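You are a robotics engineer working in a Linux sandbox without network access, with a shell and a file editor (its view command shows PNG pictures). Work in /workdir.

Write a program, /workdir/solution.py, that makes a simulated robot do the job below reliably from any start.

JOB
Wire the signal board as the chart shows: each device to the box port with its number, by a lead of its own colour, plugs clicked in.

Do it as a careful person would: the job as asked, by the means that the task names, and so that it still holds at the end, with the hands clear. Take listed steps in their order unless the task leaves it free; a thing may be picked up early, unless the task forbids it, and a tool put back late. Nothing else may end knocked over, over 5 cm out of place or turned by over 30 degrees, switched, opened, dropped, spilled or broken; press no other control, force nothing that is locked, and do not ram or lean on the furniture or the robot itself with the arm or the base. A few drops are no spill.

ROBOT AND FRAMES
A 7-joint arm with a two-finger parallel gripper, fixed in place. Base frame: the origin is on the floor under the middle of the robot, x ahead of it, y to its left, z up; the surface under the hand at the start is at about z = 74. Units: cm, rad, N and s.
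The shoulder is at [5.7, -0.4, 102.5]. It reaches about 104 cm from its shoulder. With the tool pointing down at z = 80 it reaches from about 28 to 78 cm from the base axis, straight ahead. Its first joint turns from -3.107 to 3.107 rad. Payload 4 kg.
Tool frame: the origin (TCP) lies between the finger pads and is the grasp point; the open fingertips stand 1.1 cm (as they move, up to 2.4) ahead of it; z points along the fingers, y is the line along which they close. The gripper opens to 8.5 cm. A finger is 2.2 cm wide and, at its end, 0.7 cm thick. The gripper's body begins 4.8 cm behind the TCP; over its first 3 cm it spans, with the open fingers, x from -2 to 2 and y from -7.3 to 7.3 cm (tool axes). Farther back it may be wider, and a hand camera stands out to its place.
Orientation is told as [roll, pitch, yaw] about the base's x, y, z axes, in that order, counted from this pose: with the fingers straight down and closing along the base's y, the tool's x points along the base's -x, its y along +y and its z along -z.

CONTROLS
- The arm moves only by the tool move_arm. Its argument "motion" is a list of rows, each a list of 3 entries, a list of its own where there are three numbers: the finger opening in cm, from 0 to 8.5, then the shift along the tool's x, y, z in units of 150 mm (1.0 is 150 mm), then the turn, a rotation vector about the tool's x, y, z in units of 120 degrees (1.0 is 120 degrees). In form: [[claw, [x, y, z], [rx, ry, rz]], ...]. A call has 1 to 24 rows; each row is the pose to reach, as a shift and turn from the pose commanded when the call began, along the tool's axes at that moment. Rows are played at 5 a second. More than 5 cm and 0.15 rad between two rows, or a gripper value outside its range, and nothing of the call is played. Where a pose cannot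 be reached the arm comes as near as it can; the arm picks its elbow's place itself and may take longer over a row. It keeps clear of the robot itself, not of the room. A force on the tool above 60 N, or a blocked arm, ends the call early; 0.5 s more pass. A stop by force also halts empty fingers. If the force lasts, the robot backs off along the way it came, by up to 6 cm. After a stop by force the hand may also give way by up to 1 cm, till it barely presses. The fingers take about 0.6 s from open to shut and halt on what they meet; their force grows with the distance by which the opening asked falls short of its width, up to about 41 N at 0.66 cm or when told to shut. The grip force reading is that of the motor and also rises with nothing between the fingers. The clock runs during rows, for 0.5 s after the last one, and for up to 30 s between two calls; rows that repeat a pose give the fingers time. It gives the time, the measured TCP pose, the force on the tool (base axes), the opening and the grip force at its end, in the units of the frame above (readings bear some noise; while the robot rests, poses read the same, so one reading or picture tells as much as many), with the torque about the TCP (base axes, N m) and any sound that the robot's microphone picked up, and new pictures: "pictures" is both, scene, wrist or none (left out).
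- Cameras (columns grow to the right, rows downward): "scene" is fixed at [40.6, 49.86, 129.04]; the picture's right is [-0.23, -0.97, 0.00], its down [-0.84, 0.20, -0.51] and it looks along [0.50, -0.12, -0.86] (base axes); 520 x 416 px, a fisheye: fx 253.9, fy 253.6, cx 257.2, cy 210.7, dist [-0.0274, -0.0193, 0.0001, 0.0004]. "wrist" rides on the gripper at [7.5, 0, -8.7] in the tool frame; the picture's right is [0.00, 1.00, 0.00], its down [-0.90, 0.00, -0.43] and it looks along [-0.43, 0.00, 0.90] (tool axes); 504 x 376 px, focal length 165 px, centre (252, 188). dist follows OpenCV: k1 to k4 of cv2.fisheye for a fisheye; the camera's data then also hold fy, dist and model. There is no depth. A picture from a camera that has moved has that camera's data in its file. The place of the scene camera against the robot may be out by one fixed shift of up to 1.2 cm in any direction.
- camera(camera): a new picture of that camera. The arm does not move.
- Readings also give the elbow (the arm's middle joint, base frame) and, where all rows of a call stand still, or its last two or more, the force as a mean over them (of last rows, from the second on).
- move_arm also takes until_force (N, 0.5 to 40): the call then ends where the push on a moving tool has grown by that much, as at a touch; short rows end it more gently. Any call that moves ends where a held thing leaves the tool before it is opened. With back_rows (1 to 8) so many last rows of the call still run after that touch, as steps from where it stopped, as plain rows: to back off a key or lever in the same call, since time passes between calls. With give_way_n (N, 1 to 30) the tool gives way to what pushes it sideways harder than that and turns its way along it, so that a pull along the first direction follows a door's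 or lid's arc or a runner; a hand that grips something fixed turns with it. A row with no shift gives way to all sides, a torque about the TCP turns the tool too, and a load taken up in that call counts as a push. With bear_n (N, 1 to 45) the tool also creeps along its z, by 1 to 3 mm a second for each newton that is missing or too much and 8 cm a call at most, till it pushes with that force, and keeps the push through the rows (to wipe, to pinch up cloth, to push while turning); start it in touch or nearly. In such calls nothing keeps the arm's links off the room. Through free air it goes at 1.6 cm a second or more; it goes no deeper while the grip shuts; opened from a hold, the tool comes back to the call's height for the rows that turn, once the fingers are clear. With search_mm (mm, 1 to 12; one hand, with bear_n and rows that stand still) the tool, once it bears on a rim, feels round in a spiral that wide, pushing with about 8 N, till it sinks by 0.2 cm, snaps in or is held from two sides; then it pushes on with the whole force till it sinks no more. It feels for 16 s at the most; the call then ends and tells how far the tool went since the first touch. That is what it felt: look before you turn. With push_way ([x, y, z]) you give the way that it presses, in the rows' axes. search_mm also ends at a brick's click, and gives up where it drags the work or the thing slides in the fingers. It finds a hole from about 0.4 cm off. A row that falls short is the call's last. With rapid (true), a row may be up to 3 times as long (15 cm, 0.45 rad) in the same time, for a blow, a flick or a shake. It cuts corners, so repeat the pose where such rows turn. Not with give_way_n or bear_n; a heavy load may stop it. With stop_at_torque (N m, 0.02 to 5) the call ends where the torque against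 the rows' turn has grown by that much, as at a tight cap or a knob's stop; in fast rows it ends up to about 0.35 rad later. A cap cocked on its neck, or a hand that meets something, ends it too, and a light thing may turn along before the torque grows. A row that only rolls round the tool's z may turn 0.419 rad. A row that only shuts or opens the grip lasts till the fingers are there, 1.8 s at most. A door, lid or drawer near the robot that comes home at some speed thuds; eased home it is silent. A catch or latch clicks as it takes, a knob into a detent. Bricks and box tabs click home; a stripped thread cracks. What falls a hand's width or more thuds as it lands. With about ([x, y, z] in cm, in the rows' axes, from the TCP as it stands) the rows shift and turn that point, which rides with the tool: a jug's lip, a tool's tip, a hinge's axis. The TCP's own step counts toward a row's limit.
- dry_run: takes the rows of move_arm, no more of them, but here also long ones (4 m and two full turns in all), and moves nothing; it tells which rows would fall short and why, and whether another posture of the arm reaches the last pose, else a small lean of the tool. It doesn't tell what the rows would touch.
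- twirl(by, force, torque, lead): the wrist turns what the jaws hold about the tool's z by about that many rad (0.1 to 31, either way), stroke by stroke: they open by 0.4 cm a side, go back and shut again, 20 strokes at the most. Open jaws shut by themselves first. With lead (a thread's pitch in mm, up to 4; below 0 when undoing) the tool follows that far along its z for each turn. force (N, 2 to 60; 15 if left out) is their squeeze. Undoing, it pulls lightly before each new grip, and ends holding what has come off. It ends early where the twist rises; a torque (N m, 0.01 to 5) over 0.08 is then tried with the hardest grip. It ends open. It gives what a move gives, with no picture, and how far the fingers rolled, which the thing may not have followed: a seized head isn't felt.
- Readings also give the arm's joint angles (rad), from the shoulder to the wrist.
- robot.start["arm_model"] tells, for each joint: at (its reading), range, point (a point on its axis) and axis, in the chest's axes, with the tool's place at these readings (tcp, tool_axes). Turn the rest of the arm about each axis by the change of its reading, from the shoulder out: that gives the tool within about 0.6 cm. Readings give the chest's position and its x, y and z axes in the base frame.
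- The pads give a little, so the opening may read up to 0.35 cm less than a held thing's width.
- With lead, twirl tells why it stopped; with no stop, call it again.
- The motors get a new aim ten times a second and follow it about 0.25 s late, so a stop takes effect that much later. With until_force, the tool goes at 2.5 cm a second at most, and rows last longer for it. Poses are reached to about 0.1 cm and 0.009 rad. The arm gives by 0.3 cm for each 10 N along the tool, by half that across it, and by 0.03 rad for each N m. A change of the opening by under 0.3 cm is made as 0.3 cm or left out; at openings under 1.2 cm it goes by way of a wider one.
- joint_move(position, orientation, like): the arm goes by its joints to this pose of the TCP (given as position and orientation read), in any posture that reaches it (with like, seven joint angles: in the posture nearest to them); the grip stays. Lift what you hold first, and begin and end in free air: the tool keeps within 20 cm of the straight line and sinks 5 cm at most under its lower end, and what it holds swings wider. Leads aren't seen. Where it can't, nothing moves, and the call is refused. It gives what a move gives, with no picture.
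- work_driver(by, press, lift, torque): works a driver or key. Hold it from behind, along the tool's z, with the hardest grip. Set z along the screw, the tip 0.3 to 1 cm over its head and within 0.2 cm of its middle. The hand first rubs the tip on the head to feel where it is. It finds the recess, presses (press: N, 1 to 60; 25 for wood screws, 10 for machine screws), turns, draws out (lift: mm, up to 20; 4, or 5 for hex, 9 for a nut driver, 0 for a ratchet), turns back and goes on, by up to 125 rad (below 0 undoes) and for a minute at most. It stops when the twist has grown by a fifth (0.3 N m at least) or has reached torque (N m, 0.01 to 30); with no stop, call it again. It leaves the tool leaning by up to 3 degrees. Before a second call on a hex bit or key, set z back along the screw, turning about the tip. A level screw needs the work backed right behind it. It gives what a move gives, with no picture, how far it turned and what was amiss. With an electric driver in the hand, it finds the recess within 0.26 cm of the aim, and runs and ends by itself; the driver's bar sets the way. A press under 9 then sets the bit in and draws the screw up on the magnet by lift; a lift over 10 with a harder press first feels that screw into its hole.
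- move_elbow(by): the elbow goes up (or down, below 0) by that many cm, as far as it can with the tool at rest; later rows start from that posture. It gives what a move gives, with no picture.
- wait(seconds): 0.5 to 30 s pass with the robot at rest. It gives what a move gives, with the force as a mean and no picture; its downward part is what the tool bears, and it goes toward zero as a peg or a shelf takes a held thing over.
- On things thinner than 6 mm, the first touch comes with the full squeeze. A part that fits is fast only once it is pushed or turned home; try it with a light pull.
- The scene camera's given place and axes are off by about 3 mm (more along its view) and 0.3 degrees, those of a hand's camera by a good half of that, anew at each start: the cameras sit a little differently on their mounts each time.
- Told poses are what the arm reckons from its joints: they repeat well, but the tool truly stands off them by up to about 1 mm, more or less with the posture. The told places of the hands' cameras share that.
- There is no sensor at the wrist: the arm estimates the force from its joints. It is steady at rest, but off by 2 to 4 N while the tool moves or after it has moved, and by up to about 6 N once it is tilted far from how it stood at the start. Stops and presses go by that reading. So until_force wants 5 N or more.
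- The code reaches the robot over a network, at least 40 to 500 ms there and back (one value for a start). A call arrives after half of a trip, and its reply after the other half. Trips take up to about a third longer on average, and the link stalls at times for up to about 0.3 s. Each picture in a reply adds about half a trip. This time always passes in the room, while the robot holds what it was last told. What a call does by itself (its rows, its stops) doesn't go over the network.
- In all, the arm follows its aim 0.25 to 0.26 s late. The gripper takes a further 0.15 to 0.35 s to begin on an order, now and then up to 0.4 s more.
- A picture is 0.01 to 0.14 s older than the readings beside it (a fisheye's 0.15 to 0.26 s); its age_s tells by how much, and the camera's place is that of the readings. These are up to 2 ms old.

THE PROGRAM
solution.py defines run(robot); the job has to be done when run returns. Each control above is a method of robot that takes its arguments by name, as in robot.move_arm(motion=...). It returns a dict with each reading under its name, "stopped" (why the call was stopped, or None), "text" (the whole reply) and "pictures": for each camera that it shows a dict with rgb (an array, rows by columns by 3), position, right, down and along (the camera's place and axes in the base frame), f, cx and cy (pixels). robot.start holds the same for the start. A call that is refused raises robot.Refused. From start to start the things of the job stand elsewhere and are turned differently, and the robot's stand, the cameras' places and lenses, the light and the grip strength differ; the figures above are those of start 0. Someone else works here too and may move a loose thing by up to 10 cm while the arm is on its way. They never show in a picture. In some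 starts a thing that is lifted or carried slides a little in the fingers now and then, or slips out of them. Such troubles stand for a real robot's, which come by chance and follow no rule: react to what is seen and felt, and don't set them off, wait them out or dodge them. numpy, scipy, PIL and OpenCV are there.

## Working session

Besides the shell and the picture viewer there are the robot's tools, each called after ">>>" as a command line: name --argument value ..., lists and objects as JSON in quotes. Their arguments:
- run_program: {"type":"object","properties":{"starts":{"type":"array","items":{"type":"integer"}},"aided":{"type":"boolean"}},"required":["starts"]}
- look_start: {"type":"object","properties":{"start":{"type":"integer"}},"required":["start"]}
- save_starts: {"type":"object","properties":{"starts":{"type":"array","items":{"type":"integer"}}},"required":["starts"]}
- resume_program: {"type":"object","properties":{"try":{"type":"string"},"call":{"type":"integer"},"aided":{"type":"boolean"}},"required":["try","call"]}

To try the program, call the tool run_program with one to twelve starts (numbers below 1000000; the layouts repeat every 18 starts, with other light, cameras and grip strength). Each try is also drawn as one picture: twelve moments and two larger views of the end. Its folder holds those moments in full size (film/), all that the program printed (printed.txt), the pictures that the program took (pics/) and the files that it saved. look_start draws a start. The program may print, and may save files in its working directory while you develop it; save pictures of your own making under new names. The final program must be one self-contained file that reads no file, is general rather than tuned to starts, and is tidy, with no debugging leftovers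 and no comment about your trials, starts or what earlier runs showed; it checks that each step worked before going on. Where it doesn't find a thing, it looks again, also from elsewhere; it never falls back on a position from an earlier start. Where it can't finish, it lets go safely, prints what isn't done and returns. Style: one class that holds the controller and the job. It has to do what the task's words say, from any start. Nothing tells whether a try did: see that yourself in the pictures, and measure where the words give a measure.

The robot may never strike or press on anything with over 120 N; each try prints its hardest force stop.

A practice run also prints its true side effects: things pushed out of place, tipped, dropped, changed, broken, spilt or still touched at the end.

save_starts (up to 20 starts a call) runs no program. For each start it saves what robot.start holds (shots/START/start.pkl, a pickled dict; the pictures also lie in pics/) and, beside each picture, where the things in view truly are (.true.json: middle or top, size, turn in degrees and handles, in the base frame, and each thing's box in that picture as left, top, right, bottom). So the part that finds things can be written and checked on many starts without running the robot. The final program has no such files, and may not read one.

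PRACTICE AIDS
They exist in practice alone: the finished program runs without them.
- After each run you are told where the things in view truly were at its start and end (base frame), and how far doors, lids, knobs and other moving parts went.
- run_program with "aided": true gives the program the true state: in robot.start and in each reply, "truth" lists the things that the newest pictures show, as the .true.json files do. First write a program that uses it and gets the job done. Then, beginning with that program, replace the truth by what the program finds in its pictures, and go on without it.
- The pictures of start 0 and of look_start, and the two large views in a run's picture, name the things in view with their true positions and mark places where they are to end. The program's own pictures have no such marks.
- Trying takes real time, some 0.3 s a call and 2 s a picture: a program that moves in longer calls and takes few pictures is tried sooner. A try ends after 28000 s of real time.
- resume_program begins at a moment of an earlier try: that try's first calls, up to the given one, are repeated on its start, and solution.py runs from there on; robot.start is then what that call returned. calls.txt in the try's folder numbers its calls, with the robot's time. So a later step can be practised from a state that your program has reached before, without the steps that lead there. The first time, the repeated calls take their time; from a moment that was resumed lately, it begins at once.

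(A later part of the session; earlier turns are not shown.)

```bash
cd /workdir; sed -n 1,520p solution.py
```

```text
"""Wires the signal board: each device to the box port with its number.

Lengths are in cm, angles in rad, forces in N.  The board's frame has its origin
in the socket of the middle device, u towards the box, v to the left and w up.
"""
from types import SimpleNamespace as Record

import cv2
import numpy as np
from scipy.ndimage import map_coordinates
from scipy.optimize import least_squares, linear_sum_assignment
from scipy.spatial.transform import Rotation

UP = np.array([0.0, 0.0, 1.0])
DOWN_AXES = np.diag([1.0, -1.0, -1.0])      # fingers down, camera on the far side
TOLD_AXES = np.diag([-1.0, 1.0, -1.0])      # the pose that orientations are told from

# The board, in its own frame.
SLOTS = 9
PITCH = 4.2
BOARD_HEIGHT = 4.0
PORT_U = 9.1
PORT_LABEL_U = 5.9
DEVICE_LABEL_U = -2.8
LABEL_SIZE = 2.7
DEVICE_SPAN = (-4.35, 1.6, 1.6)             # from u, to u, half width
BOX_SPAN = (4.25, 10.85, 19.0)
PLATE_SPAN = (-5.9, 11.2, 20.3)

# The chart, which leans back on its stand.
CHART_SIZE = (42.0, 29.7)
CHART_LEAN = np.radians(30)
CHART_TILES = (3.85, 9.5, 19.6)             # from, to along its slope, half width

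# A plug along its axis, from the middle of its coloured barrel.
PLUG_RADIUS = 0.8
TIP = 3.1
PIN_LENGTH = 1.0
TAIL = -2.25
BARREL = ((-1.15, 0.8), (1.15, 0.8))        # both rims of each part: place, radius
BOOT = ((TAIL, 0.3), (-1.15, 0.55))
NUT = ((1.15, 0.78), (2.1, 0.78))
PIN = ((2.1, 0.41), (TIP, 0.41))
CABLE = ((-4.0, 0.27), (TAIL, 0.27))
CABLE_PINCHED = 0.47                        # the opening that is read with a cable in the grip
HANGING_LENGTH = 24.0                       # from the hand down to the other plug of a lifted lead
COLOURS = ("yellow", "blue", "red")

# The hand, in the tool frame.
FINGER_END = 2.4
FINGER_HALF_WIDTH = 1.1
BITE = 0.62                                 # how far the fingers reach below a lying plug's axis
GRIP_PLACE = -0.1                           # where along the plug the pads pinch it
USUAL_HOLD = Record(centre=np.array([-0.4, 0.0, 1.85]), way=np.array([np.sin(0.7), 0.0, np.cos(0.7)]))
PADS = 32
# Ways to pinch a plug: the lean of the fingers against it, whether the camera is over its tail, and a cost.
STEEP = ((50, 0, 0.0), (54, 0, 0.1), (46, 0, 0.3), (42, 0, 0.6), (58, 0, 0.3), (62, 0, 0.6))
SHALLOW = ((-24, 1, 0.0), (-30, 1, 0.4), (-37, 1, 1.0), (50, 0, 2.0), (44, 0, 2.0), (38, 0, 2.2))
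ROUGH = tuple((lean, flip, abs(lean) / 115) for lean in (0, -25, 25, 45, 55) for flip in (0, 1))
# Pushes on a plug: the radius of the circle that rocks it, and the force.
PUSHES = ((0, 9), (0, 17), (0, 19), (0.22, 19), (0, 19), (0.32, 20), (0, 20), (0.42, 22))
# Sides, counted from the hand's, from which a pin is slid to a socket that a cable may hover over.
ENTRIES = np.radians([90, -135, -90, 135, 180, 45, -45])
# How far beside its device a lead's free end is stood, at the first try and at later ones.
LANDINGS = (8, 11, 6, 13, 4)
READY = 2.9                                 # opening that fits between the plugs of a pair


class Trouble(Exception):
    """A step did not work out; the message says which."""


def unit(v):
    v = np.asarray(v, float)
    return v / np.maximum(np.linalg.norm(v, axis=-1, keepdims=True), 1e-9)


def length(v):
    return np.linalg.norm(v, axis=-1)


def wrap(angle):
    return (angle + np.pi) % (2 * np.pi) - np.pi


def level(heading):
    """The level unit vector with this heading."""
    return np.stack([np.cos(heading), np.sin(heading), np.zeros_like(heading)], -1)


def heading_of(v):
    return np.arctan2(v[..., 1], v[..., 0])


def grid(*choices):
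    """All combinations of the choices, one array for each."""
    return [a.ravel() for a in np.meshgrid(*choices, indexing="ij")]


def ramp(x, low, high):
    return np.clip((x - low) / (high - low), 0.0, 1.0)


def turn(vector):
    return Rotation.from_rotvec(vector).as_matrix()


def turn_between(start, end):
    """The rotation vector, in base axes, that takes one set of axes to another."""
    return Rotation.from_matrix(end @ np.swapaxes(start, -1, -2)).as_rotvec()


def attitude(angles):
    """Tool axes from [heading of the camera's side, lean of the fingers towards it, roll]."""
    angles = np.asarray(angles, float) * [1, -1, 1]
    flat = Rotation.from_euler("ZYX", angles.reshape(-1, 3)).as_matrix() @ DOWN_AXES
    return flat.reshape(angles.shape[:-1] + (3, 3))


def angles_of(axes):
    return Rotation.from_matrix(axes @ DOWN_AXES).as_euler("ZYX") * [1, -1, 1]


def axes_from(z, x):
    """Tool axes with this z, and x as near to the given one as it can be."""
    z = unit(z)
    x = unit(x - z * np.dot(x, z))
    return np.column_stack([x, np.cross(z, x), z])


def segment_distance(points, a, b):
    share = np.clip((points - a) @ (b - a) / max(np.dot(b - a, b - a), 1e-9), 0, 1)
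    return length(points - a - share[..., None] * (b - a))


def box_distance(points, low, high):
    out = np.maximum(np.asarray(low) - points, points - np.asarray(high))
    return length(np.maximum(out, 0)) + np.minimum(out.max(-1), 0)


def sample(image, pixels):
    """Interpolated values of an image at an array of (column, row) positions."""
    flat = np.asarray(pixels, np.float32).reshape(-1, 2)
    count = len(flat)
    flat = np.concatenate([flat, np.zeros((1024 - count % 1024, 2), np.float32)]).reshape(-1, 1024, 2)
    values = cv2.remap(image, flat, None, cv2.INTER_LINEAR, borderMode=cv2.BORDER_CONSTANT)
    return values.reshape((-1,) + image.shape[2:])[:count].reshape(pixels.shape[:-1] + image.shape[2:])


def correlate(image, pattern, floor):
    """Normalised correlation that stays near zero where the image varies by less than the floor."""
    pattern = (pattern - pattern.mean()) / (pattern.std() * pattern.size)
    window = np.full(pattern.shape, 1 / pattern.size, np.float32)
    mean, square = (cv2.matchTemplate(i, window, cv2.TM_CCORR) for i in (image, image * image))
    spread = np.sqrt(np.maximum(square - mean * mean, 0) + floor ** 2)
    return cv2.matchTemplate(image, pattern.astype(np.float32), cv2.TM_CCORR) / spread


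def peak(score):
    """Row and column of the highest value, to a fraction (None at the border), and that value."""
    row, column = np.unravel_index(np.argmax(score), score.shape)
    top = score[row, column]
    if not (0 < row < score.shape[0] - 1 and 0 < column < score.shape[1] - 1):
        return None, top
    before = np.array([score[row - 1, column], score[row, column - 1]])
    after = np.array([score[row + 1, column], score[row, column + 1]])
    return np.array([row, column]) + (after - before) / (2 * (2 * top - before - after) + 1e-9), top


class SignalBoardJob:
    """The arm's controller and the wiring job."""

    def __init__(self, robot):
        self.robot = robot
        self.board = None
        self.chart = None
        self.table = 74.0
        self.edge = -np.inf
        self.white = np.ones(3, np.float32)
        self.wires = []
        self.sweep = 1
        self.seated = set()
        self.loose = []
        self.stale = []
        self.misses = []
        self.bad_bearings = []
        self.strained = {}
        self.pressed = []
        self.turned = []
        self.blocked = None
        self.exits = {}
        self.held = None
        self.ground = self.clutter = None
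        self.thicket = Record(sockets=set(), depth=None)
        self.clicked = self.popped = False
        self.idle = 0.0
        self.note(robot.start)
        self.aim = (self.position, self.axes)
        self.opening = min(8.5, robot.start["grip_width"])
        self.read_arm_model(robot.start)
        self.read_camera_mount(robot.start["pictures"]["wrist"])

    # ------------------------------------------------------------ kinematics

    def read_arm_model(self, start):
        model = start["arm_model"]
        chest, origin = np.array(start["chest axes"]).T, np.array(start["chest position"])
        axis = unit(model["axis"]) @ chest.T
        cross = np.array([np.cross(np.eye(3), a) for a in axis])
        low, high = np.array(model["range"]).T
        self.arm = Record(
            zero=np.array(model["at"]), low=low, high=high, axis=axis,
            cross=cross, cross2=cross @ cross,
            point=np.array(model["point"]) @ chest.T + origin,
            tcp=chest @ model["tcp"] + origin, axes=chest @ np.array(model["tool_axes"]).T)

    def forward(self, joints):
        """TCP, tool axes, joint points and joint axes for each row of joint angles."""
        arm, count = self.arm, len(joints)
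        change = joints - arm.zero
        steps = (np.eye(3) + np.sin(change)[..., None, None] * arm.cross
                 + (1 - np.cos(change))[..., None, None] * arm.cross2)
        rotation, shift = np.tile(np.eye(3), (count, 1, 1)), np.zeros((count, 3))
        points, axes = np.zeros((count, 7, 3)), np.zeros((count, 7, 3))
        for i in range(7):
            points[:, i] = rotation @ arm.point[i] + shift
            axes[:, i] = rotation @ arm.axis[i]
            rotation = rotation @ steps[:, i]
            shift = points[:, i] - rotation @ arm.point[i]
        return rotation @ arm.tcp + shift, rotation @ arm.axes, points, axes

    def approach_joints(self, joints, positions, axes, rounds, margin=0.02, relax=0.0):
        """Least-motion steps towards the poses, as the arm makes them; gives joints and misses."""
        low, high = self.arm.low + margin, self.arm.high - margin
        for done in range(rounds + 1):
            tcp, tool, points, joint_axes = self.forward(joints)
            error = np.hstack([(positions - tcp) / 30, turn_between(tool, axes)])
            miss = length(error)
            if done == rounds:
                return joints, miss
            error *= np.minimum(1, 0.4 / np.maximum(miss, 1e-9))[:, None]
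            swing = np.cross(joint_axes, tcp[:, None] - points) / 30
            jacobian = np.concatenate([swing, joint_axes], 2).transpose(0, 2, 1)
            wish = np.zeros_like(joints)
            if done < rounds - 4:
                wish[:, 2] = -relax * joints[:, 2]
            free = np.ones_like(joints)
            for _ in range(2):
                usable = jacobian * free[:, None]
                rest = error - (usable @ wish[..., None])[..., 0]
                gram = usable @ usable.transpose(0, 2, 1) + 1e-3 * np.eye(6)
                step = wish * free + (usable.transpose(0, 2, 1) @ np.linalg.solve(gram, rest[..., None]))[..., 0]
                blocked = ((joints + step < low) | (joints + step > high)) & (free > 0)
                if not blocked.any():
                    break
                free[blocked] = 0
            joints = np.clip(joints + step, low, high)

    def postures(self, positions, axes):
        """Elbow-up joint angles for each pose, and how awkward they are (inf: out of reach)."""
        away = positions - self.arm.point[0]
        azimuth = np.arctan2(away[:, 1], away[:, 0])
        seeds = np.tile([0.0, 0.7, 0.0, 1.3, 0.0, 1.1, 0.0], (len(positions), 1))
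        seeds[:, 0] = azimuth
        seeds[:, 6] = np.clip(wrap(angles_of(axes)[:, 0] - azimuth), -2.6, 2.6)
        joints, miss = self.approach_joints(seeds, positions, axes, 26, margin=0.06, relax=0.3)
        return joints, np.where(miss < 0.003, self.awkwardness(joints), np.inf)

    def awkwardness(self, joints):
        """Grows near joint limits, with a straight wrist or elbow, and with the elbow aside."""
        room = np.minimum(joints - self.arm.low, self.arm.high - joints)
        return (ramp(room, 0.4, 0.0).sum(-1) + 2 * ramp(np.abs(joints[..., 5]), 0.45, 0.1)
                + 1.5 * ramp(joints[..., 3], 0.55, 0.15) + 0.5 * joints[..., 2] ** 2)

    @staticmethod
    def is_flipped(joints):
        """Whether the shoulder or the wrist is turned over and bent the other way."""
        return (np.abs(joints[..., 2]) > 1.7) | (joints[..., 5] < 0) & (np.abs(joints[..., 4]) > np.pi / 2)

    def follow(self, joints, positions, axes):
        """Joint angles along paths (path, step, ...) and whether the arm can keep to each."""
        joints = np.array(np.broadcast_to(joints, (len(positions), 7)))
        track, sound = [], np.ones(len(positions), bool)
        for step in range(positions.shape[1]):
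            after, miss = self.approach_joints(joints, positions[:, step], axes[:, step], 3)
            sound &= (miss < 0.006) & (np.abs(after - joints).max(1) < 0.9)
            track.append(after)
            joints = after
        return np.stack(track, 1), sound

    # ------------------------------------------------------------- clearance

    @staticmethod
    def hand_balls(opening):
        """Balls (x, y, z, radius) that fill the hand; the first PADS of them are the finger pads."""
        half, pads, rest = opening / 2, [], []
        end = FINGER_END - 1.3 * (opening / 8.5) ** 3
        for side in (-1, 1):
            for x in (-0.8, 0.0, 0.8):
                for z, radius in ((0.33, 0.35), (1.1, 0.42), (2.0, 0.46), (3.0, 0.5)):
                    pads.append((x * (1.1 - radius) / 0.8, side * (half + radius), end - z, radius))
            pads += [(x, side * (half + y), end, 0) for x in (-FINGER_HALF_WIDTH, FINGER_HALF_WIDTH) for y in (0, 0.6)]
            knuckle = 5.3 + 0.17 * half
            for x in (-0.6, 0.6):
                rest.append((x, side * (half + 0.7), end - 4.5, 0.8))
                for share in (0.0, 0.33, 0.67, 1.0):
                    y = half + 2.3 + share * (knuckle - half - 2.3)
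                    rest.append((x, side * y, end - 5.1 - 4.4 * share, 0.85))
            rest += [(x, side * (0.5 * half + 0.8), z, 0.8) for x in (-1.1, 1.1) for z in (-4.0, -5.8)]
            rest += [(0, side * 2.4, -8.8, 2.1), (0, side * 0.8, -7.0, 2.0)]
            rest += [(-4.6, side * 0.8, z, 1.35) for z in (-10.1, -12.0)]
            rest += [(6.9, side * y, -16.0, 1.8) for y in (1.0, 3.0)]
        rest += [(0, 0, z, 3.9) for z in (-13.0, -16.5, -20.0, -24.0)]
        rest += [(1.6, 0, -1.5, 1.3), (0, 0, -30.0, 5.2), (8.7, 0, -10.5, 1.95), (5.5, 0, -12.2, 1.0)]
        return np.array(pads + rest)

    def hand_at(self, positions, axes, opening, with_plug=True):
        balls = self.hand_balls(opening)
        if self.held is not None and with_plug:
            balls = np.vstack([balls] + [[*(self.held.centre + s * self.held.way), 0.5] for s in (1.5, TIP - 0.5)])
        return positions[..., None, :] + balls[:, :3] @ np.swapaxes(axes, -1, -2), balls[:, 3]

    def to_board(self, points):
        return (points - self.board.origin) @ self.board.axes

    def from_board(self, points):
        return self.board.origin + np.asarray(points, float) @ self.board.axes.T

    def fixture_gap(self, points):
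        """Distance to the board, the plugs in it, the chart and the benches next door."""
        if self.board is None:
            return points[..., 2] - self.table - 10
        local = self.to_board(points)
        gap = np.maximum(64 - np.abs(local[..., 1]), local[..., 2] - 12)
        row = (DEVICE_SPAN[0], DEVICE_SPAN[1], PITCH * (SLOTS - 1) / 2 + DEVICE_SPAN[2])
        fittings = (DEVICE_SPAN[0] - 1.4, DEVICE_SPAN[0], row[2])
        for (near, far, half), top in ((row, 0), (BOX_SPAN, 0), (fittings, -0.7), (PLATE_SPAN, -3.4)):
            gap = np.minimum(gap, box_distance(local, (near, -half, -9), (far, half, top)))
        for socket in self.seated:
            u, v, _ = self.socket_local(socket)
            aside = np.hypot(local[..., 0] - u, local[..., 1] - v)
            for top, radius in ((2.6, PLUG_RADIUS), (3.9, 0.4)):
                gap = np.minimum(gap, np.hypot(aside, np.maximum(local[..., 2] - top, 0)) - radius)
        if self.chart is not None:
            on_chart = (points - self.chart.origin) @ self.chart.axes
            gap = np.minimum(gap, box_distance(on_chart, self.chart.low, self.chart.high))
        return gap

    def arm_gap(self, joints):
        """Least distance of the forearm from the table and the fixtures."""
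        points = self.forward(joints.reshape(-1, 7))[2]
        shares = np.linspace(0, 1, 4)[:, None]
        forearm = points[:, None, 3] * (1 - shares) + points[:, None, 5] * shares
        gap = np.minimum(self.fixture_gap(forearm), forearm[..., 2] - self.table - 4)
        return (gap.min(1) - 5.5).reshape(joints.shape[:-1])

    def tangle(self, points, radii):
        """How deep balls reach into the space that the plugged leads take up."""
        if not self.seated:
            return np.zeros(points.shape[:-1])
        corner = np.array([-12.0, -38.0, -5.0])
        if self.thicket.sockets != self.seated:
            cells = corner + np.moveaxis(np.indices((39, 77, 31)), 0, -1)
            depth = np.full(cells.shape[:-1], -9.0)
            for centre, reach in self.arches():
                depth = np.maximum(depth, reach - length(cells - centre))
            self.thicket = Record(sockets=set(self.seated), depth=depth)
        cells = np.moveaxis(self.to_board(points) - corner, -1, 0)
        return np.maximum(radii + map_coordinates(self.thicket.depth, cells, order=1, cval=-9.0), 0)

    def arches(self):
        """Balls, in the board's frame, along the plugged leads, upright or fallen towards the finished side."""
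        for wire in self.wires:
            ends = [self.socket_local(socket) for socket in (wire.device, wire.port) if socket in self.seated]
            for end in ends:
                yield end + 5.5 * UP, 1.5
            if len(ends) == 2:
                span = ends[1] - ends[0]
                aside = unit(self.sweep * unit(np.cross(UP, span)) + [0.35, 0, 0])
                for lean, angle in zip(*grid([0.1, 0.8, 1.5], np.linspace(0.15, np.pi - 0.15, 11))):
                    rise = np.sin(angle)
                    foot = ends[0] + span * (1 - np.cos(angle)) / 2 + (3.5 + 2.5 * np.sqrt(rise)) * UP
                    yield foot + 9.5 * rise ** 2 * (np.cos(lean) * UP + np.sin(lean) * aside), 0.6 + 1.8 * rise ** 2

    # ---------------------------------------------------------------- motion

    def note(self, reply):
        self.reply = reply
        self.clicked |= "snap" in str(reply.get("heard"))
        self.popped |= "pop" in str(reply.get("heard"))
        self.position = np.array(reply["position"], float)
        self.axes = Rotation.from_euler("xyz", reply["orientation"]).as_matrix() @ TOLD_AXES
        self.joints = np.array(reply["joint angles"], float)

    def play(self, poses, opening=None, **options):
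        """Plays poses as rows; False where the arm was stopped or fell short."""
        if opening is not None:
            self.opening = opening
        for first in range(0, len(poses), 24):
            position, axes = self.aim
            chunk = poses[first:first + 24]
            rows = [[float(self.opening), (axes.T @ (p - position) / 15).tolist(),
                     (axes.T @ turn_between(axes, a) / np.radians(120)).tolist()] for p, a in chunk]
            try:
                self.note(self.robot.move_arm(motion=rows, **options))
            except self.robot.Refused as refusal:
                raise Trouble("a move was refused: %s" % refusal) from None
            if self.reply["stopped"] or "out of reach" in self.reply["text"]:
                self.aim = (self.position, self.axes)
                return False
            self.aim = chunk[-1]
        return True

    def line(self, position, axes=None, step=3.0, start=None):
        """Poses along a straight line from the commanded pose."""
        from_position, from_axes = self.aim if start is None else start
        vector = np.zeros(3) if axes is None else turn_between(from_axes, axes)
        count = int(max(1, np.ceil(length(position - from_position) / step), np.ceil(length(vector) / 0.13)))
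        return [(from_position + (position - from_position) * k / count, turn(vector * k / count) @ from_axes)
                for k in range(1, count + 1)]

    def glide(self, position, axes=None, step=3.0, rest=0, **options):
        poses = self.line(position, axes, step)
        return self.play(poses + poses[-1:] * rest, **options)

    def grip(self, opening):
        self.play([self.aim] * 3, opening=opening)
        return self.reply["grip_width"]

    def station(self, position, axes):
        """A pose as [x, y, z, heading, lean, roll], its heading unwound as the last joint needs it."""
        angles = angles_of(axes)
        away = position - self.arm.point[0]
        azimuth = np.arctan2(away[1], away[0])
        angles[0] = azimuth + wrap(angles[0] - azimuth)
        return np.concatenate([position, angles])

    def here(self):
        station = self.station(*self.aim)
        azimuth = np.arctan2(station[1] - self.arm.point[0, 1], station[0] - self.arm.point[0, 0])
        station[3] += 2 * np.pi * np.round((azimuth + self.joints[6] - station[3]) / (2 * np.pi))
        return station

    @staticmethod
    def spread(stations, count=None, step=4.5):
        """Evenly timed stations along a chain of them, at the speed that rows allow."""
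        stations = np.array(stations)
        legs = np.diff(stations, axis=0)
        rows = np.maximum(length(legs[:, :3]) / step, (length(legs[:, 3:5]) + np.abs(legs[:, 5])) / 0.14) + 1e-6
        if count is None:
            rows = np.ceil(rows - 1e-3) + 1e-6
            count = max(1, int(rows.sum()))
        clock = np.concatenate([[0], np.cumsum(rows)])
        times = np.linspace(0, clock[-1], count + 1)[1:]
        return np.column_stack([np.interp(times, clock, column) for column in stations.T]), clock[-1]

    def rate_routes(self, chains, joints, count=28):
        """Cost of each chain of stations (inf: not possible) and the joint angles at its end."""
        spread = [self.spread(chain, count) for chain in chains]
        stations = np.array([s for s, _ in spread])
        axes = attitude(stations[..., 3:])
        track, sound = self.follow(joints, stations[..., :3], axes)
        cost = np.full(len(chains), np.inf)
        if sound.any():
            points, radii = self.hand_at(stations[sound, :, :3], axes[sound], min(self.opening, READY))
            gap = (np.minimum(self.fixture_gap(points), points[..., 2] - self.table - 0.5) - radii).min(2)
            allowed = np.minimum(1.5, np.minimum(gap[:, :1], gap[:, -1:]) - 0.3)
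            clear = (gap > np.maximum(allowed, 0)).all(1) & (self.arm_gap(track[sound]) > 1).all(1)
            rows = np.array([r for _, r in spread])[sound]
            brush = self.tangle(points, radii).max(2).mean(1) * rows
            awkward = self.awkwardness(track[sound])
            flips = 60 * self.is_flipped(track[sound, -1]) + 12 * ramp(np.abs(track[sound, :, 5]).min(1), 0.3, 0.1)
            cost[sound] = np.where(clear, rows + 8 * brush + 4 * awkward.max(1) + 6 * awkward[:, -1] + flips, np.inf)
        return cost, track[:, -1]

    def raised(self, station, height, pull, upright):
        """The station at that height, drawn towards the robot and stood more upright."""
        out = station.copy()
        out[2] = max(station[2], self.table + height)
        out[:2] -= pull * unit(station[:2] - self.arm.point[0, :2])
        out[4:] *= 1 - upright
        return out

    def eased(self, station, amount):
        """The station with the hand's body leaning towards the robot, the more the farther off it is."""
        away = station[:2] - self.arm.point[0, :2]
        angle = heading_of(away) - station[3]
        return station + amount * ramp(length(away), 45, 62) * np.array([0, 0, 0, 0, np.cos(angle), np.sin(angle)])

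    def routes(self, start, goal):
        """Chains of stations that lead from start to goal, directly or over the top."""
        chains = [[start, goal]]
        for height in (12, 20, 28):
            for pull in (0, 10, 20):
                for upright in (0, 1):
                    ends = [self.raised(s, height, pull * ramp(length(s[:2]), 40, 60), upright) for s in (start, goal)]
                    chains.append([start, ends[0], ends[1], goal])
                    chains.append([start, (ends[0] + ends[1]) / 2, goal])
        return chains

    def play_stations(self, chain, rest=0, step=3.5):
        """Plays a chain of stations; with a plug in hand, smoothed so that its lead does not swing."""
        if self.held is None:
            parts = [self.spread(chain)[0]]
        else:
            stations = np.vstack([chain[0], self.spread(chain, step=step)[0]])
            cuts = np.linspace(0, len(stations) - 1, int(np.ceil((len(stations) - 1) / 19)) + 1).astype(int)
            parts = [sum(stations[np.clip(np.arange(a + 1, b + 5) - lag, a, b)] for lag in range(5)) / 5
                     for a, b in zip(cuts, cuts[1:])]
        parts[-1] = np.vstack([parts[-1]] + [parts[-1][-1:]] * rest)
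        return all(self.play(list(zip(part[:, :3], attitude(part[:, 3:])))) for part in parts)

    def swing(self, position, axes, joints):
        """A joint move in free air to a pose in the given posture."""
        orientation = Rotation.from_matrix(axes @ TOLD_AXES).as_euler("xyz")
        try:
            self.note(self.robot.joint_move(position=position.tolist(), orientation=orientation.tolist(),
                                            like=joints.tolist()))
        except self.robot.Refused:
            return False
```

```bash
cd /workdir; sed -n 520,980p solution.py
```

```text
            return False
        self.aim = (self.position, self.axes)
        return not self.reply["stopped"]

    def raise_elbow(self):
        try:
            self.note(self.robot.move_elbow(by=30))
        except self.robot.Refused:
            return
        self.aim = (self.position, self.axes)

    def take_route(self, plan, rest=1, step=3.5):
        """Plays the best of the chains that plan(here) offers; False if none is possible."""
        if self.held is None and self.is_flipped(self.joints):
            self.take_ready_posture()
        for attempt in range(2):
            chains, extra = plan(self.here())
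            cost, ends = self.rate_routes(chains, self.joints)
            best = int(np.argmin(cost + extra))
            drifted = attempt == 0 and abs(self.joints[2]) > 0.5 and abs(ends[best, 2]) > 0.8
            if np.isfinite(cost[best]) and not drifted:
                if self.play_stations(chains[best], rest, step):
                    self.aim = (self.position, self.axes)
                    return True
                if self.reply["stopped"]:
                    raise Trouble("the hand was stopped on its way: " + self.reply["stopped"])
            self.raise_elbow()
        return False

    def travel(self, position, axes, rest=1):
        """Moves the hand through free air to a pose; False if there is no way."""
        return self.take_route(lambda here: (self.routes(here, self.station(position, axes)), 0), rest)

    def take_ready_posture(self):
        """Brings the arm, from any posture, to the elbow-up one with the camera on the far side."""
        if self.position[2] < self.table + 28:
            self.glide(self.raised(self.here(), 30, 12 * ramp(length(self.position[:2]), 55, 80), 0)[:3])
        for position in (np.array([42.0, 0.5 * self.position[1], self.table + 32]), self.position + 4 * UP):
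            for heading in (0.0, np.sign(self.joints[6]) * 1.5):
                axes = attitude([heading, 0.2, 0])
                joints, awkward = self.postures(position[None], axes[None])
                if np.isfinite(awkward[0]) and self.swing(position, axes, joints[0]):
                    return
        self.raise_elbow()

    # -------------------------------------------------------------- pictures

    def read_camera_mount(self, picture):
        axes = np.column_stack([picture["right"], picture["down"], picture["along"]])
        self.mount = Record(position=self.axes.T @ (picture["position"] - self.position),
                            axes=Rotation.from_matrix(self.axes.T @ axes).as_matrix())

    def shoot(self):
        """A wrist picture with the tool's pose and a mask of what the hand does not hide."""
        reply = self.robot.camera(camera="wrist")
        if "position" in reply:
            self.note(reply)
        picture = reply["pictures"]["wrist"]
        rgb = np.asarray(picture["rgb"], np.float32)
        rows, columns = np.indices(rgb.shape[:2])
        free = rows < picture["cy"] + 4 + 0.6 * np.maximum(np.abs(columns - picture["cx"]) - 50, 0)
        return Record(rgb=rgb, free=free.astype(np.float32), f=picture["f"], tcp=self.position, tool=self.axes, tints={},
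                      centre=np.array([picture["cx"], picture["cy"]]) - 0.5)

    def eye(self, shot, mount=None):
        mount = mount or self.mount
        return shot.tcp + shot.tool @ mount.position, shot.tool @ mount.axes

    def project(self, shot, points, mount=None):
        position, axes = self.eye(shot, mount)
        local = (points - position) @ axes
        return shot.centre + shot.f * local[..., :2] / np.maximum(local[..., 2:], 1e-3)

    def look(self, target, distance, heading, lean=0.0, strict=1.0):
        """Takes a picture of a point from about this distance and attitude; None if it can't."""
        shots = self.look_from([target], distance, heading, lean, strict)
        return shots and shots[0]

    def look_from(self, targets, distance, heading, lean, strict):
        """Takes a picture of each point, all in one attitude; None if it can't."""
        wishes = np.column_stack(grid([0, -0.5, 0.5, -1.0, 1.0, -1.6, 1.6], [0, 0.25, 0.5, 0.75, -0.25],
                                      [0, -0.25, 0.25, -0.5, 0.5], [0, 4, 9]))
        axes = attitude(np.array([heading, lean, 0]) + wishes[:, :3])
        offsets = -(distance + wishes[:, 3:]) * axes[:, :, 2] - axes @ self.mount.position
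        cost = strict * np.abs(wishes) @ [1.2, 3.0, 3.0, 0.25]
        order = np.argsort(cost)
        for batch in (order[:60], order):
            total = cost[batch] + np.max([self.pose_cost(target + offsets[batch], axes[batch], READY, margin=2.0)
                                          for target in targets], 0)
            if total.min() < cost[batch].max() + 1:
                break
        for k in batch[np.argsort(total)[:min(3, np.isfinite(total).sum())]]:
            shots = []
            for target in targets:
                if self.travel(target + offsets[k], axes[k], rest=2):
                    shots.append(self.shoot())
            if len(shots) == len(targets):
                return shots
        return None

    # ----------------------------------------------------------------- board

    @staticmethod
    def slot_v(slot):
        return PITCH * ((SLOTS - 1) / 2 - slot)

    def socket_local(self, socket):
        row, slot = socket
        return np.array([PORT_U if row == "port" else 0.0, self.slot_v(slot), 0.0])

    def socket_point(self, socket):
        return self.from_board(self.socket_local(socket))

    def saturation(self, rgb):
        rgb = rgb / self.white
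        return (rgb.max(-1) - rgb.min(-1)) / (rgb.max(-1) + 10)

    def read_white(self, shot):
        """Takes the tint of the bright table as the neutral colour."""
        pixels = shot.rgb[shot.free > 0]
        tint = np.median(pixels[pixels.mean(1) >= np.percentile(pixels.mean(1), 70)], axis=0)
        self.white = tint / tint.mean()

    def spot_board(self, shot):
        """Rough board pose from one picture, by matching its pattern from above; None if unseen."""
        scale = 3.0
        u, v = np.meshgrid(np.arange(-6, 12, 1 / scale), np.arange(-21, 21, 1 / scale), indexing="ij")
        across = np.abs((v + PITCH / 2) % PITCH - PITCH / 2)
        in_row = np.abs(v) < PITCH * SLOTS / 2
        device = in_row & (across < DEVICE_SPAN[2]) & (u > DEVICE_SPAN[0]) & (u < DEVICE_SPAN[1])
        label = in_row & (across < LABEL_SIZE / 2) & (
            np.minimum(np.abs(u - PORT_LABEL_U), np.abs(u - DEVICE_LABEL_U)) < LABEL_SIZE / 2)
        box = in_row & (u > BOX_SPAN[0]) & (u < BOX_SPAN[1])
        grey = np.where(label, 0.7, np.where(box, 0.15, np.where(device, 0.5, np.where(in_row, 0.45, 0.8))))
        patterns = [cv2.GaussianBlur(p.astype(np.float32), (0, 0), 1) for p in (grey, device & ~label)]
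        a, b = np.meshgrid(np.arange(-38, 38, 1 / scale), np.arange(-55, 55, 1 / scale), indexing="ij")
        images = (shot.rgb.mean(-1) * shot.free / 255, self.saturation(shot.rgb) * shot.free)
        best = (0.9, None)
        for height in self.table + BOARD_HEIGHT + np.array([0.0, -2.0, 2.0]):
            for heading in np.radians(np.arange(-30, 31, 2)):
                axes = turn(heading * UP)
                points = np.array([60.0, 0, height]) + np.stack([a, b, 0 * a], -1) @ axes.T
                pixels = self.project(shot, points)
                score = sum(correlate(sample(image, pixels), pattern, 0.04) for image, pattern in zip(images, patterns))
                cell = np.unravel_index(np.argmax(score), score.shape)
                if score[cell] > best[0]:
                    best = (score[cell], Record(origin=points[cell] + axes @ [6, 21, 0], axes=axes))
        return best[1]

    def patch(self, shot, image, centre, half, scale):
        """The image as seen from above on a square of the board's top, far side up."""
        steps = np.arange(half * scale, -half * scale - 1, -1) / scale
        u, v = np.meshgrid(steps, steps, indexing="ij")
        return sample(image, self.project(shot, self.from_board(centre + np.stack([u, v, 0 * u], -1))))

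    def sight_marks(self, shot, search):
        """Pairs of a board point and its pixel, for the labels and holes that show clearly."""
        scale, pairs = 20, []
        pale = 1 - self.saturation(shot.rgb)
        bright = shot.rgb.mean(-1) / np.percentile(shot.rgb, 95)
        steps = np.arange(-34, 35) / scale
        u, v = np.meshgrid(steps, steps)
        inset, radius = LABEL_SIZE / 2 - np.maximum(np.abs(u), np.abs(v)), np.hypot(u, v)[16:-16, 16:-16]
        square, disc = (edge * np.exp(-(edge / 0.16) ** 2) for edge in (inset, 0.5 - radius))
        ring = (1 - ((radius - 0.47) / 0.15) ** 2) * np.exp(-0.5 * ((radius - 0.47) / 0.15) ** 2)
        for row, image, pattern, floor in ((PORT_LABEL_U, bright, square, 0.1), (DEVICE_LABEL_U, pale, square, 0.1),
                                           (0.0, pale, disc, 0.1), (PORT_U, bright, ring, 0.02)):
            for slot in range(SLOTS):
                point, half = np.array([row, self.slot_v(slot), 0]), len(pattern) // 2 / scale + search
                if self.patch(shot, shot.free, point, half, 2).min() < 0.9:
                    continue
                score = correlate(self.patch(shot, image, point, half, scale), pattern, floor)
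                offset, height = peak(score)
                if offset is not None and height > 0.1:
                    seen = point + np.append(len(score) // 2 - offset, 0) / scale
                    pairs.append((point, self.project(shot, self.from_board(seen))))
        return pairs

    def feel_height(self):
        """The height of the box's top, by a light touch of the shut fingers; None if there is none."""
        spot = self.from_board([PORT_U - 1.2, self.slot_v(3.5), 0]) + FINGER_END * UP
        axes = attitude([heading_of(spot), 0.0, 0.0])
        self.opening = 1.3
        felt = None
        if self.travel(spot + 2.0 * UP, axes, rest=2):
            self.glide(spot + 0.8 * UP, rest=1)
            if not self.glide(spot - 1.2 * UP, step=0.15, until_force=6):
                felt = self.position[2] - FINGER_END
            self.glide(spot + 5 * UP, opening=READY)
        return felt

    def calibrate(self, shots, height):
        """Fits the board's pose and the camera's mount to the marks in these pictures and the felt height."""
        mount, board, change = self.mount, self.board, np.zeros(10)

        def misfit(change, views):
            self.mount = Record(position=mount.position + mount.axes @ change[:3], axes=mount.axes @ turn(change[3:6]))
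            self.board = Record(origin=board.origin + change[6:9], axes=turn(change[9] * UP) @ board.axes)
            errors = [(self.project(shot, self.from_board(points)) - pixels).ravel() for shot, points, pixels in views]
            errors.append(np.full(9, 0.0 if height is None else (self.board.origin[2] - height) / 0.06))
            return np.concatenate([np.concatenate(errors) / 0.8, change[:3] / [0.15, 0.15, 0.35], change[3:6] / 0.002])

        for search in (1.1, 0.4):
            sighted = [(shot, self.sight_marks(shot, search)) for shot in shots]
            views = [(shot, *map(np.array, zip(*pairs))) for shot, pairs in sighted if pairs]
            if sum(len(points) for _, points, _ in views) < 50:
                return False
            change = least_squares(misfit, change, loss="soft_l1", args=(views,)).x
            errors = misfit(change, views)
        self.table = self.board.origin[2] - BOARD_HEIGHT
        return np.median(np.abs(errors)) < 0.7

    def find_chart(self, shot):
        """Places the chart, as an obstacle, by its row of coloured tiles."""
        image = self.saturation(shot.rgb) * shot.free
        slope, width = np.arange(0.5, 13, 0.5), np.arange(-60, 60, 0.5)
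        tiles = np.outer((slope > CHART_TILES[0]) & (slope < CHART_TILES[1]),
                         np.abs(np.arange(-22, 22.1, 0.5)) < CHART_TILES[2]).astype(np.float32)
        distances, best = np.arange(14, 56, 0.7), 0.5
        for heading in np.radians(np.arange(-40, 41, 2.5)):
            axes = self.board.axes @ turn(heading * UP) @ turn([0, CHART_LEAN, 0])
            feet = self.from_board([0, 0, -BOARD_HEIGHT]) + np.outer(distances, np.cross(axes[:, 1], UP))
            points = feet[:, None, None] + slope[:, None, None] * axes[:, 2] + width[:, None] * axes[:, 1]
            strips = sample(image, self.project(shot, points)).reshape(-1, len(width))
            score = correlate(strips, tiles, 0.1)[::len(slope)]
            row, column = np.unravel_index(np.argmax(score), score.shape)
            if score[row, column] > best:
                best = score[row, column]
                self.chart = Record(origin=feet[row] + (width[column] + 22) * axes[:, 1], axes=axes,
                                    low=(-0.8, -CHART_SIZE[0] / 2 - 1, -12),
                                    high=(16, CHART_SIZE[0] / 2 + 1, CHART_SIZE[1] + 1))
        return best > 0.5

    def find_edge(self, shot):
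        """Notes where the table's front edge runs."""
        u, v = np.meshgrid(np.arange(PLATE_SPAN[0] - 1, -45, -0.25), np.arange(-40, 40, 0.5), indexing="ij")
        pixels = self.project(shot, self.from_board(np.stack([u, v, 0 * u - BOARD_HEIGHT], -1)))
        colour = np.median(sample(shot.rgb, pixels), axis=1)
        near = np.median(colour[:20], axis=0)
        beyond = np.abs(colour - near).mean(1) > 0.3 * near.mean()
        self.edge = u[np.argmax(beyond) if beyond.any() else -1, 0]

    def read_wiring(self, shots):
        """One wire for each device: its socket, the port with the same number and its colour."""
        likeness, votes, tints = np.zeros((SLOTS, SLOTS)), np.zeros((SLOTS, SLOTS)), np.zeros((SLOTS, len(COLOURS)))
        for shot in shots:
            def label(row, slot, half):
                point = np.array([row, self.slot_v(slot), 0])
                if self.patch(shot, shot.free, point, LABEL_SIZE / 2, 4).min() > 0.9:
                    return self.patch(shot, shot.rgb.mean(-1), point, half, 10)
                return None

            ports = [label(PORT_LABEL_U, slot, 1.0) for slot in range(SLOTS)]
            for slot in range(SLOTS):
                device = label(DEVICE_LABEL_U, slot, 1.2)
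                if device is None:
                    continue
                top = self.from_board([[-0.9, self.slot_v(slot) + side, 0] for side in (-0.9, 0.9)])
                tints[slot] += [sample(self.tint(shot, colour), self.project(shot, top)).sum() for colour in COLOURS]
                for number, port in enumerate(ports):
                    if port is not None:
                        likeness[slot, number] += correlate(device, port, 2.0).max()
                        votes[slot, number] += 1
        likeness /= np.maximum(votes, 1)
        numbers = linear_sum_assignment(-likeness)[1]
        if likeness[np.arange(SLOTS), numbers].min() < 0.75 or tints.max(1).min() < 1:
            return None
        return [Record(device=("device", slot), port=("port", int(number)), colour=COLOURS[np.argmax(tints[slot])],
                       end=None, bend=0, inwards=0.0, others=[], places=[], styles=STEEP,
                       moves=0, landings=0, snarls=0, steps=0)
                for slot, number in enumerate(numbers)]

    # ----------------------------------------------------------------- plugs

    def tint(self, shot, colour):
        """How surely each pixel has this colour of lead, or is as "dark" as a pin, from 0 to 1."""
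        if colour not in shot.tints:
            red, green, blue = np.moveaxis(shot.rgb / self.white, -1, 0)
            top = np.maximum(np.maximum(red, green), blue)
            light = np.percentile(top[shot.free > 0], 80)
            if colour == "dark":
                shot.tints[colour] = ramp(top / light, 0.75, 0.25).astype(np.float32)
            else:
                excess = {"yellow": np.minimum(red - blue, 1.3 * (green - blue)) - 1.5 * np.maximum(green - red, 0),
                          "blue": np.minimum(blue - red, 1.7 * (blue - green)),
                          "red": np.minimum(red - blue, 1.3 * (red - green) - 0.6 * np.maximum(green - blue, 0))}[colour]
                shot.tints[colour] = ramp(excess / (top + 0.1 * light), 0.12, 0.5).astype(np.float32)
        return shot.tints[colour]

    def from_above(self, shot, image, middle, reach, scale, height):
        """The image laid on a level square at that height, and the places of its cells."""
        steps = np.arange(-reach * scale, reach * scale + 1) / scale
        x, y = np.meshgrid(steps + middle[0], steps + middle[1], indexing="ij")
        points = np.stack([x, y, 0 * x + height], -1)
        return sample(image, self.project(shot, points)), points

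    def plug_score(self, shot, colour, centres, ways):
        """How much each pose looks like a plug in the picture: about 1 for a clear one."""
        sight = unit(centres - self.eye(shot)[0])
        side = unit(np.cross(ways, sight))
        frame = np.stack([ways, side, np.cross(ways, side)], -2)

        def mean(name, spots):
            pixels = self.project(shot, centres[..., None, :] + np.array(spots) @ frame)
            return (sample(self.tint(shot, name), pixels) * sample(shot.free, pixels)).mean(-1)

        barrel = mean(colour, [(s, k, np.sqrt(0.64 - k * k)) for s in (-0.85, 0, 0.85) for k in (-0.55, 0, 0.55)])
        beside = mean(colour, [(s, k, 0) for s in (-0.8, 0, 0.8) for k in (-1.2, 1.2)]
                      + [(-2.2, -0.9, 0), (-2.2, 0.9, 0)])
        nut = mean(colour, [(1.75, -0.3, 0.7), (1.75, 0.3, 0.7), (2.7, 0, 0.3)])
        boot = mean(colour, [(-1.8, 0, 0.3), (-2.3, 0, 0.2)])
        pin = mean("dark", [(2.6, 0, 0.3), (2.9, 0, 0.2)])
        around = mean("dark", [(2.9, -1.0, 0), (2.9, 1.0, 0)])
        return barrel * (0.45 + 0.15 * boot + 0.4 * pin) - 0.4 * beside - 0.4 * nut - 0.1 * around

    def spot_plugs(self, shot, colours=COLOURS, height=None):
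        """The plugs in one picture, taken to lie level at this height."""
        scale, found = 5, []
        height = self.table + PLUG_RADIUS if height is None else height
        eye = self.eye(shot)[0]
        middle = eye + shot.tool[:, 2] * (eye[2] - height) / max(-shot.tool[2, 2], 0.5)
        ways = level(np.radians(np.arange(0, 360, 10)))
        shifts = np.array([(x, y, 0) for x in np.arange(-0.8, 0.81, 0.2) for y in np.arange(-0.8, 0.81, 0.2)])
        for colour in colours:
            view, points = self.from_above(shot, self.tint(shot, colour) * shot.free, middle, 36, scale, height)
            depth = cv2.distanceTransform((view > 0.45).astype(np.uint8), cv2.DIST_L2, 5) / scale
            depth[(depth > 1.9) | (length(points - eye) > 2.0 * (eye[2] - height)) | self.hidden(points, eye)] = 0
            for _ in range(24):
                cell = np.unravel_index(np.argmax(depth), depth.shape)
                if depth[cell] < 0.55:
                    break
                depth[length(points - points[cell]) < 1.5] = 0
                centres, tried = np.broadcast_arrays(points[cell] + shifts[:, None], ways)
                score = self.plug_score(shot, colour, centres, tried)
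                best = np.unravel_index(np.argmax(score), score.shape)
                if score[best] > 0.55:
                    found.append(Record(colour=colour, centre=centres[best], way=tried[best], score=score[best]))
        return self.distinct(found)

    def hidden(self, points, eye):
        """Which points the devices or the chart cover, seen from the eye."""
        covered = np.zeros(points.shape[:-1], bool)
        start, ends = self.to_board(eye), self.to_board(points)
        for height in (0.0, -1.0, -2.0, -3.0):
            crossing = start + (ends - start) * ((height - start[2]) / (ends[..., 2:] - start[2]))
            covered |= ((np.abs(crossing[..., 1]) < PITCH * SLOTS / 2) & (crossing[..., 0] < DEVICE_SPAN[1])
                        & (crossing[..., 0] > DEVICE_SPAN[0] - (1.0 if height < 0 else 0)) & (ends[..., 2] < height))
        if self.chart is not None:
            start, ends = ((p - self.chart.origin) @ self.chart.axes for p in (eye, points))
            crossing = start + (ends - start) * (start[0] / (start[0] - ends[..., :1] - 1e-6))
            covered |= (ends[..., 0] > 0) & (np.abs(crossing[..., 1]) < CHART_SIZE[0] / 2)
        return covered | (np.abs(self.to_board(points)[..., 1]) > 62)

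    @staticmethod
    def distinct(plugs):
        kept = []
        for plug in sorted(plugs, key=lambda p: -p.score):
            if all(length(plug.centre - other.centre) > 1.45 for other in kept):
                kept.append(plug)
        return kept

    def outline_distance(self, shot, pixels, centre, way, part):
        """Signed distance, in pixels, from the outline of one part of a plug."""
        frame = axes_from(way, np.cross(way, centre - self.eye(shot)[0]))
        circle = level(np.arange(16) * np.pi / 8) @ frame.T
        rims = self.project(shot, np.concatenate([centre + place * way + radius * circle for place, radius in part]))
        corners = rims[cv2.convexHull(rims.astype(np.float32), returnPoints=False)[:, 0]]
        normals = unit(np.roll(corners, -1, 0) - corners) @ [[0, -1], [1, 0]]
        return (pixels @ normals.T - (corners * normals).sum(1)).max(1)

    def fit_plug(self, shots, plug, stiffness):
        """Fits a plug's outline to the pictures.

        Its pose changes along, across and above itself, then in yaw and pitch; the
        stiffness tells how firmly each of these five is held to the given pose.
        """
        side = unit(np.cross(UP, plug.way))
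        frame = np.array([plug.way, side, np.cross(plug.way, side)])

        def pose(change):
            return plug.centre + change[:3] @ frame, unit(frame[0] + change[3:] @ frame[1:] / TIP)

        def misfit(change, views):
            centre, way = pose(change)
            errors = [change * stiffness]
            for shot, pixels, tint, dark, weight in views:
                barrel, boot, nut, pin = (ramp(self.outline_distance(shot, pixels, centre, way, part), 1.2, -1.2)
                                          for part in (BARREL, BOOT, NUT, PIN))
                facing = np.dot(way, self.eye(shot)[0] - centre) > 0
                body = np.maximum(barrel, boot) * (1 - nut * facing)
                errors += [weight[0] * (body - tint), weight[1] * (1 - nut) * (pin - dark)]
            return np.concatenate(errors)

        change = np.zeros(5)
        for margin in (0.7, 0.35):
            centre, way = pose(change)
            views = []
            for shot in shots:
                size = shot.f / np.dot(centre - self.eye(shot)[0], self.eye(shot)[1][:, 2])
                steps = np.arange(-int(5 * size), 5 * size, max(1, int(size / 7)))
                pixels = np.round(self.project(shot, centre)) + np.stack(np.meshgrid(steps, steps), -1).reshape(-1, 2)
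                gap = [self.outline_distance(shot, pixels, centre, way, part) / size for part in (BARREL, NUT, PIN)]
                weight = np.array([gap[0] < margin, (gap[2] < margin) & (gap[1] > 0.1) & (gap[0] > 0.1)])
                weight = weight * sample(shot.free, pixels) * (steps[1] - steps[0]) * 7 / size
                used = weight.any(0)
                if used.any():
                    views.append((shot, pixels[used], *(sample(self.tint(shot, name), pixels[used])
                                                        for name in (plug.colour, "dark")), weight[:, used]))
            change = least_squares(misfit, change, args=(views,), loss="soft_l1", f_scale=0.5, max_nfev=12, xtol=1e-3).x
        centre, way = pose(change)
        score = min(self.plug_score(shot, plug.colour, centre, way) for shot in shots)
        return Record(colour=plug.colour, centre=centre, way=way, score=score)

    def measure(self, shots, colour, around, reach):
        """The plugs of this colour near a point, in any attitude, from two pictures."""
        def best_of(centres, ways):
            centres, ways = np.broadcast_arrays(centres[:, None], ways)
            score = sum(self.plug_score(shot, colour, centres, ways) for shot in shots) / len(shots)
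            score[centres[..., 2] + TIP * ways[..., 2] < self.table] = 0
            best = np.unravel_index(np.argmax(score), score.shape)
            return Record(colour=colour, centre=centres[best], way=ways[best], score=score[best])

        def directions(headings, pitches):
            headings, pitches = grid(headings, pitches)
            return np.cos(pitches)[:, None] * level(headings) + np.sin(pitches)[:, None] * UP

        eye, height = self.eye(shots[0])[0], self.table + PLUG_RADIUS
        coloured = self.tint(shots[0], colour) * shots[0].free
        view, points = self.from_above(shots[0], coloured, around, int(reach) + 4, 5, height)
        depth = cv2.distanceTransform((view > 0.45).astype(np.uint8), cv2.DIST_L2, 5) / 5
        solid = cv2.erode(self.tint(shots[1], colour), np.ones((5, 5)))
        shifts = np.column_stack(grid(*[[-0.6, -0.3, 0, 0.3, 0.6]] * 2, [-0.3, 0, 0.3]))
        found = []
        for _ in range(40):
            cell = np.unravel_index(np.argmax(depth), depth.shape)
            if depth[cell] < 0.55:
                break
            depth[length(points - points[cell]) < 1.0] = 0
            centres = points[cell] + np.outer(np.arange(0, 9, 0.35), (eye - points[cell]) / (eye[2] - height))
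            centres = centres[(sample(solid, self.project(shots[1], centres)) > 0.5) & (self.fixture_gap(centres) > -0.3)
                              & (length((centres - around)[:, :2]) < reach + 1)]
            if len(centres):
                plug = best_of(centres, directions(np.radians(range(0, 360, 15)), np.radians(range(-75, 31, 15))))
                if plug.score > 0.35:
                    near = np.array([-0.15, 0, 0.15])
                    ways = directions(heading_of(plug.way) + near, np.arcsin(plug.way[2]) + near)
                    found.append(best_of(plug.centre + shifts, ways))
        plugs = [self.fit_plug(shots, plug, 1.0) for plug in self.distinct(found)[:5] if plug.score > 0.55]
        for k, plug in enumerate(plugs):
            if plug.centre[2] < height + 0.15 and abs(plug.way[2]) < 0.1:
                flat = Record(colour=colour, centre=np.append(plug.centre[:2], height), way=level(heading_of(plug.way)))
                plugs[k] = self.fit_plug(shots, flat, np.array([1, 1, 1000, 1, 1000]))
        return self.distinct([plug for plug in plugs if plug.score > 0.7 and self.fixture_gap(plug.centre) > -0.3])

    def in_clear_view(self, shot, points):
        eye = self.eye(shot)[0]
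        pixels = self.project(shot, points)
        inside = (np.abs(pixels - shot.centre) < shot.centre - 12).all(-1) & (sample(shot.free, pixels - [0, -10]) > 0.9)
        return inside & (length(points - eye) < 1.7 * (eye[2] - self.table)) & ~self.hidden(points, eye)

    def take_stock(self, shot):
```

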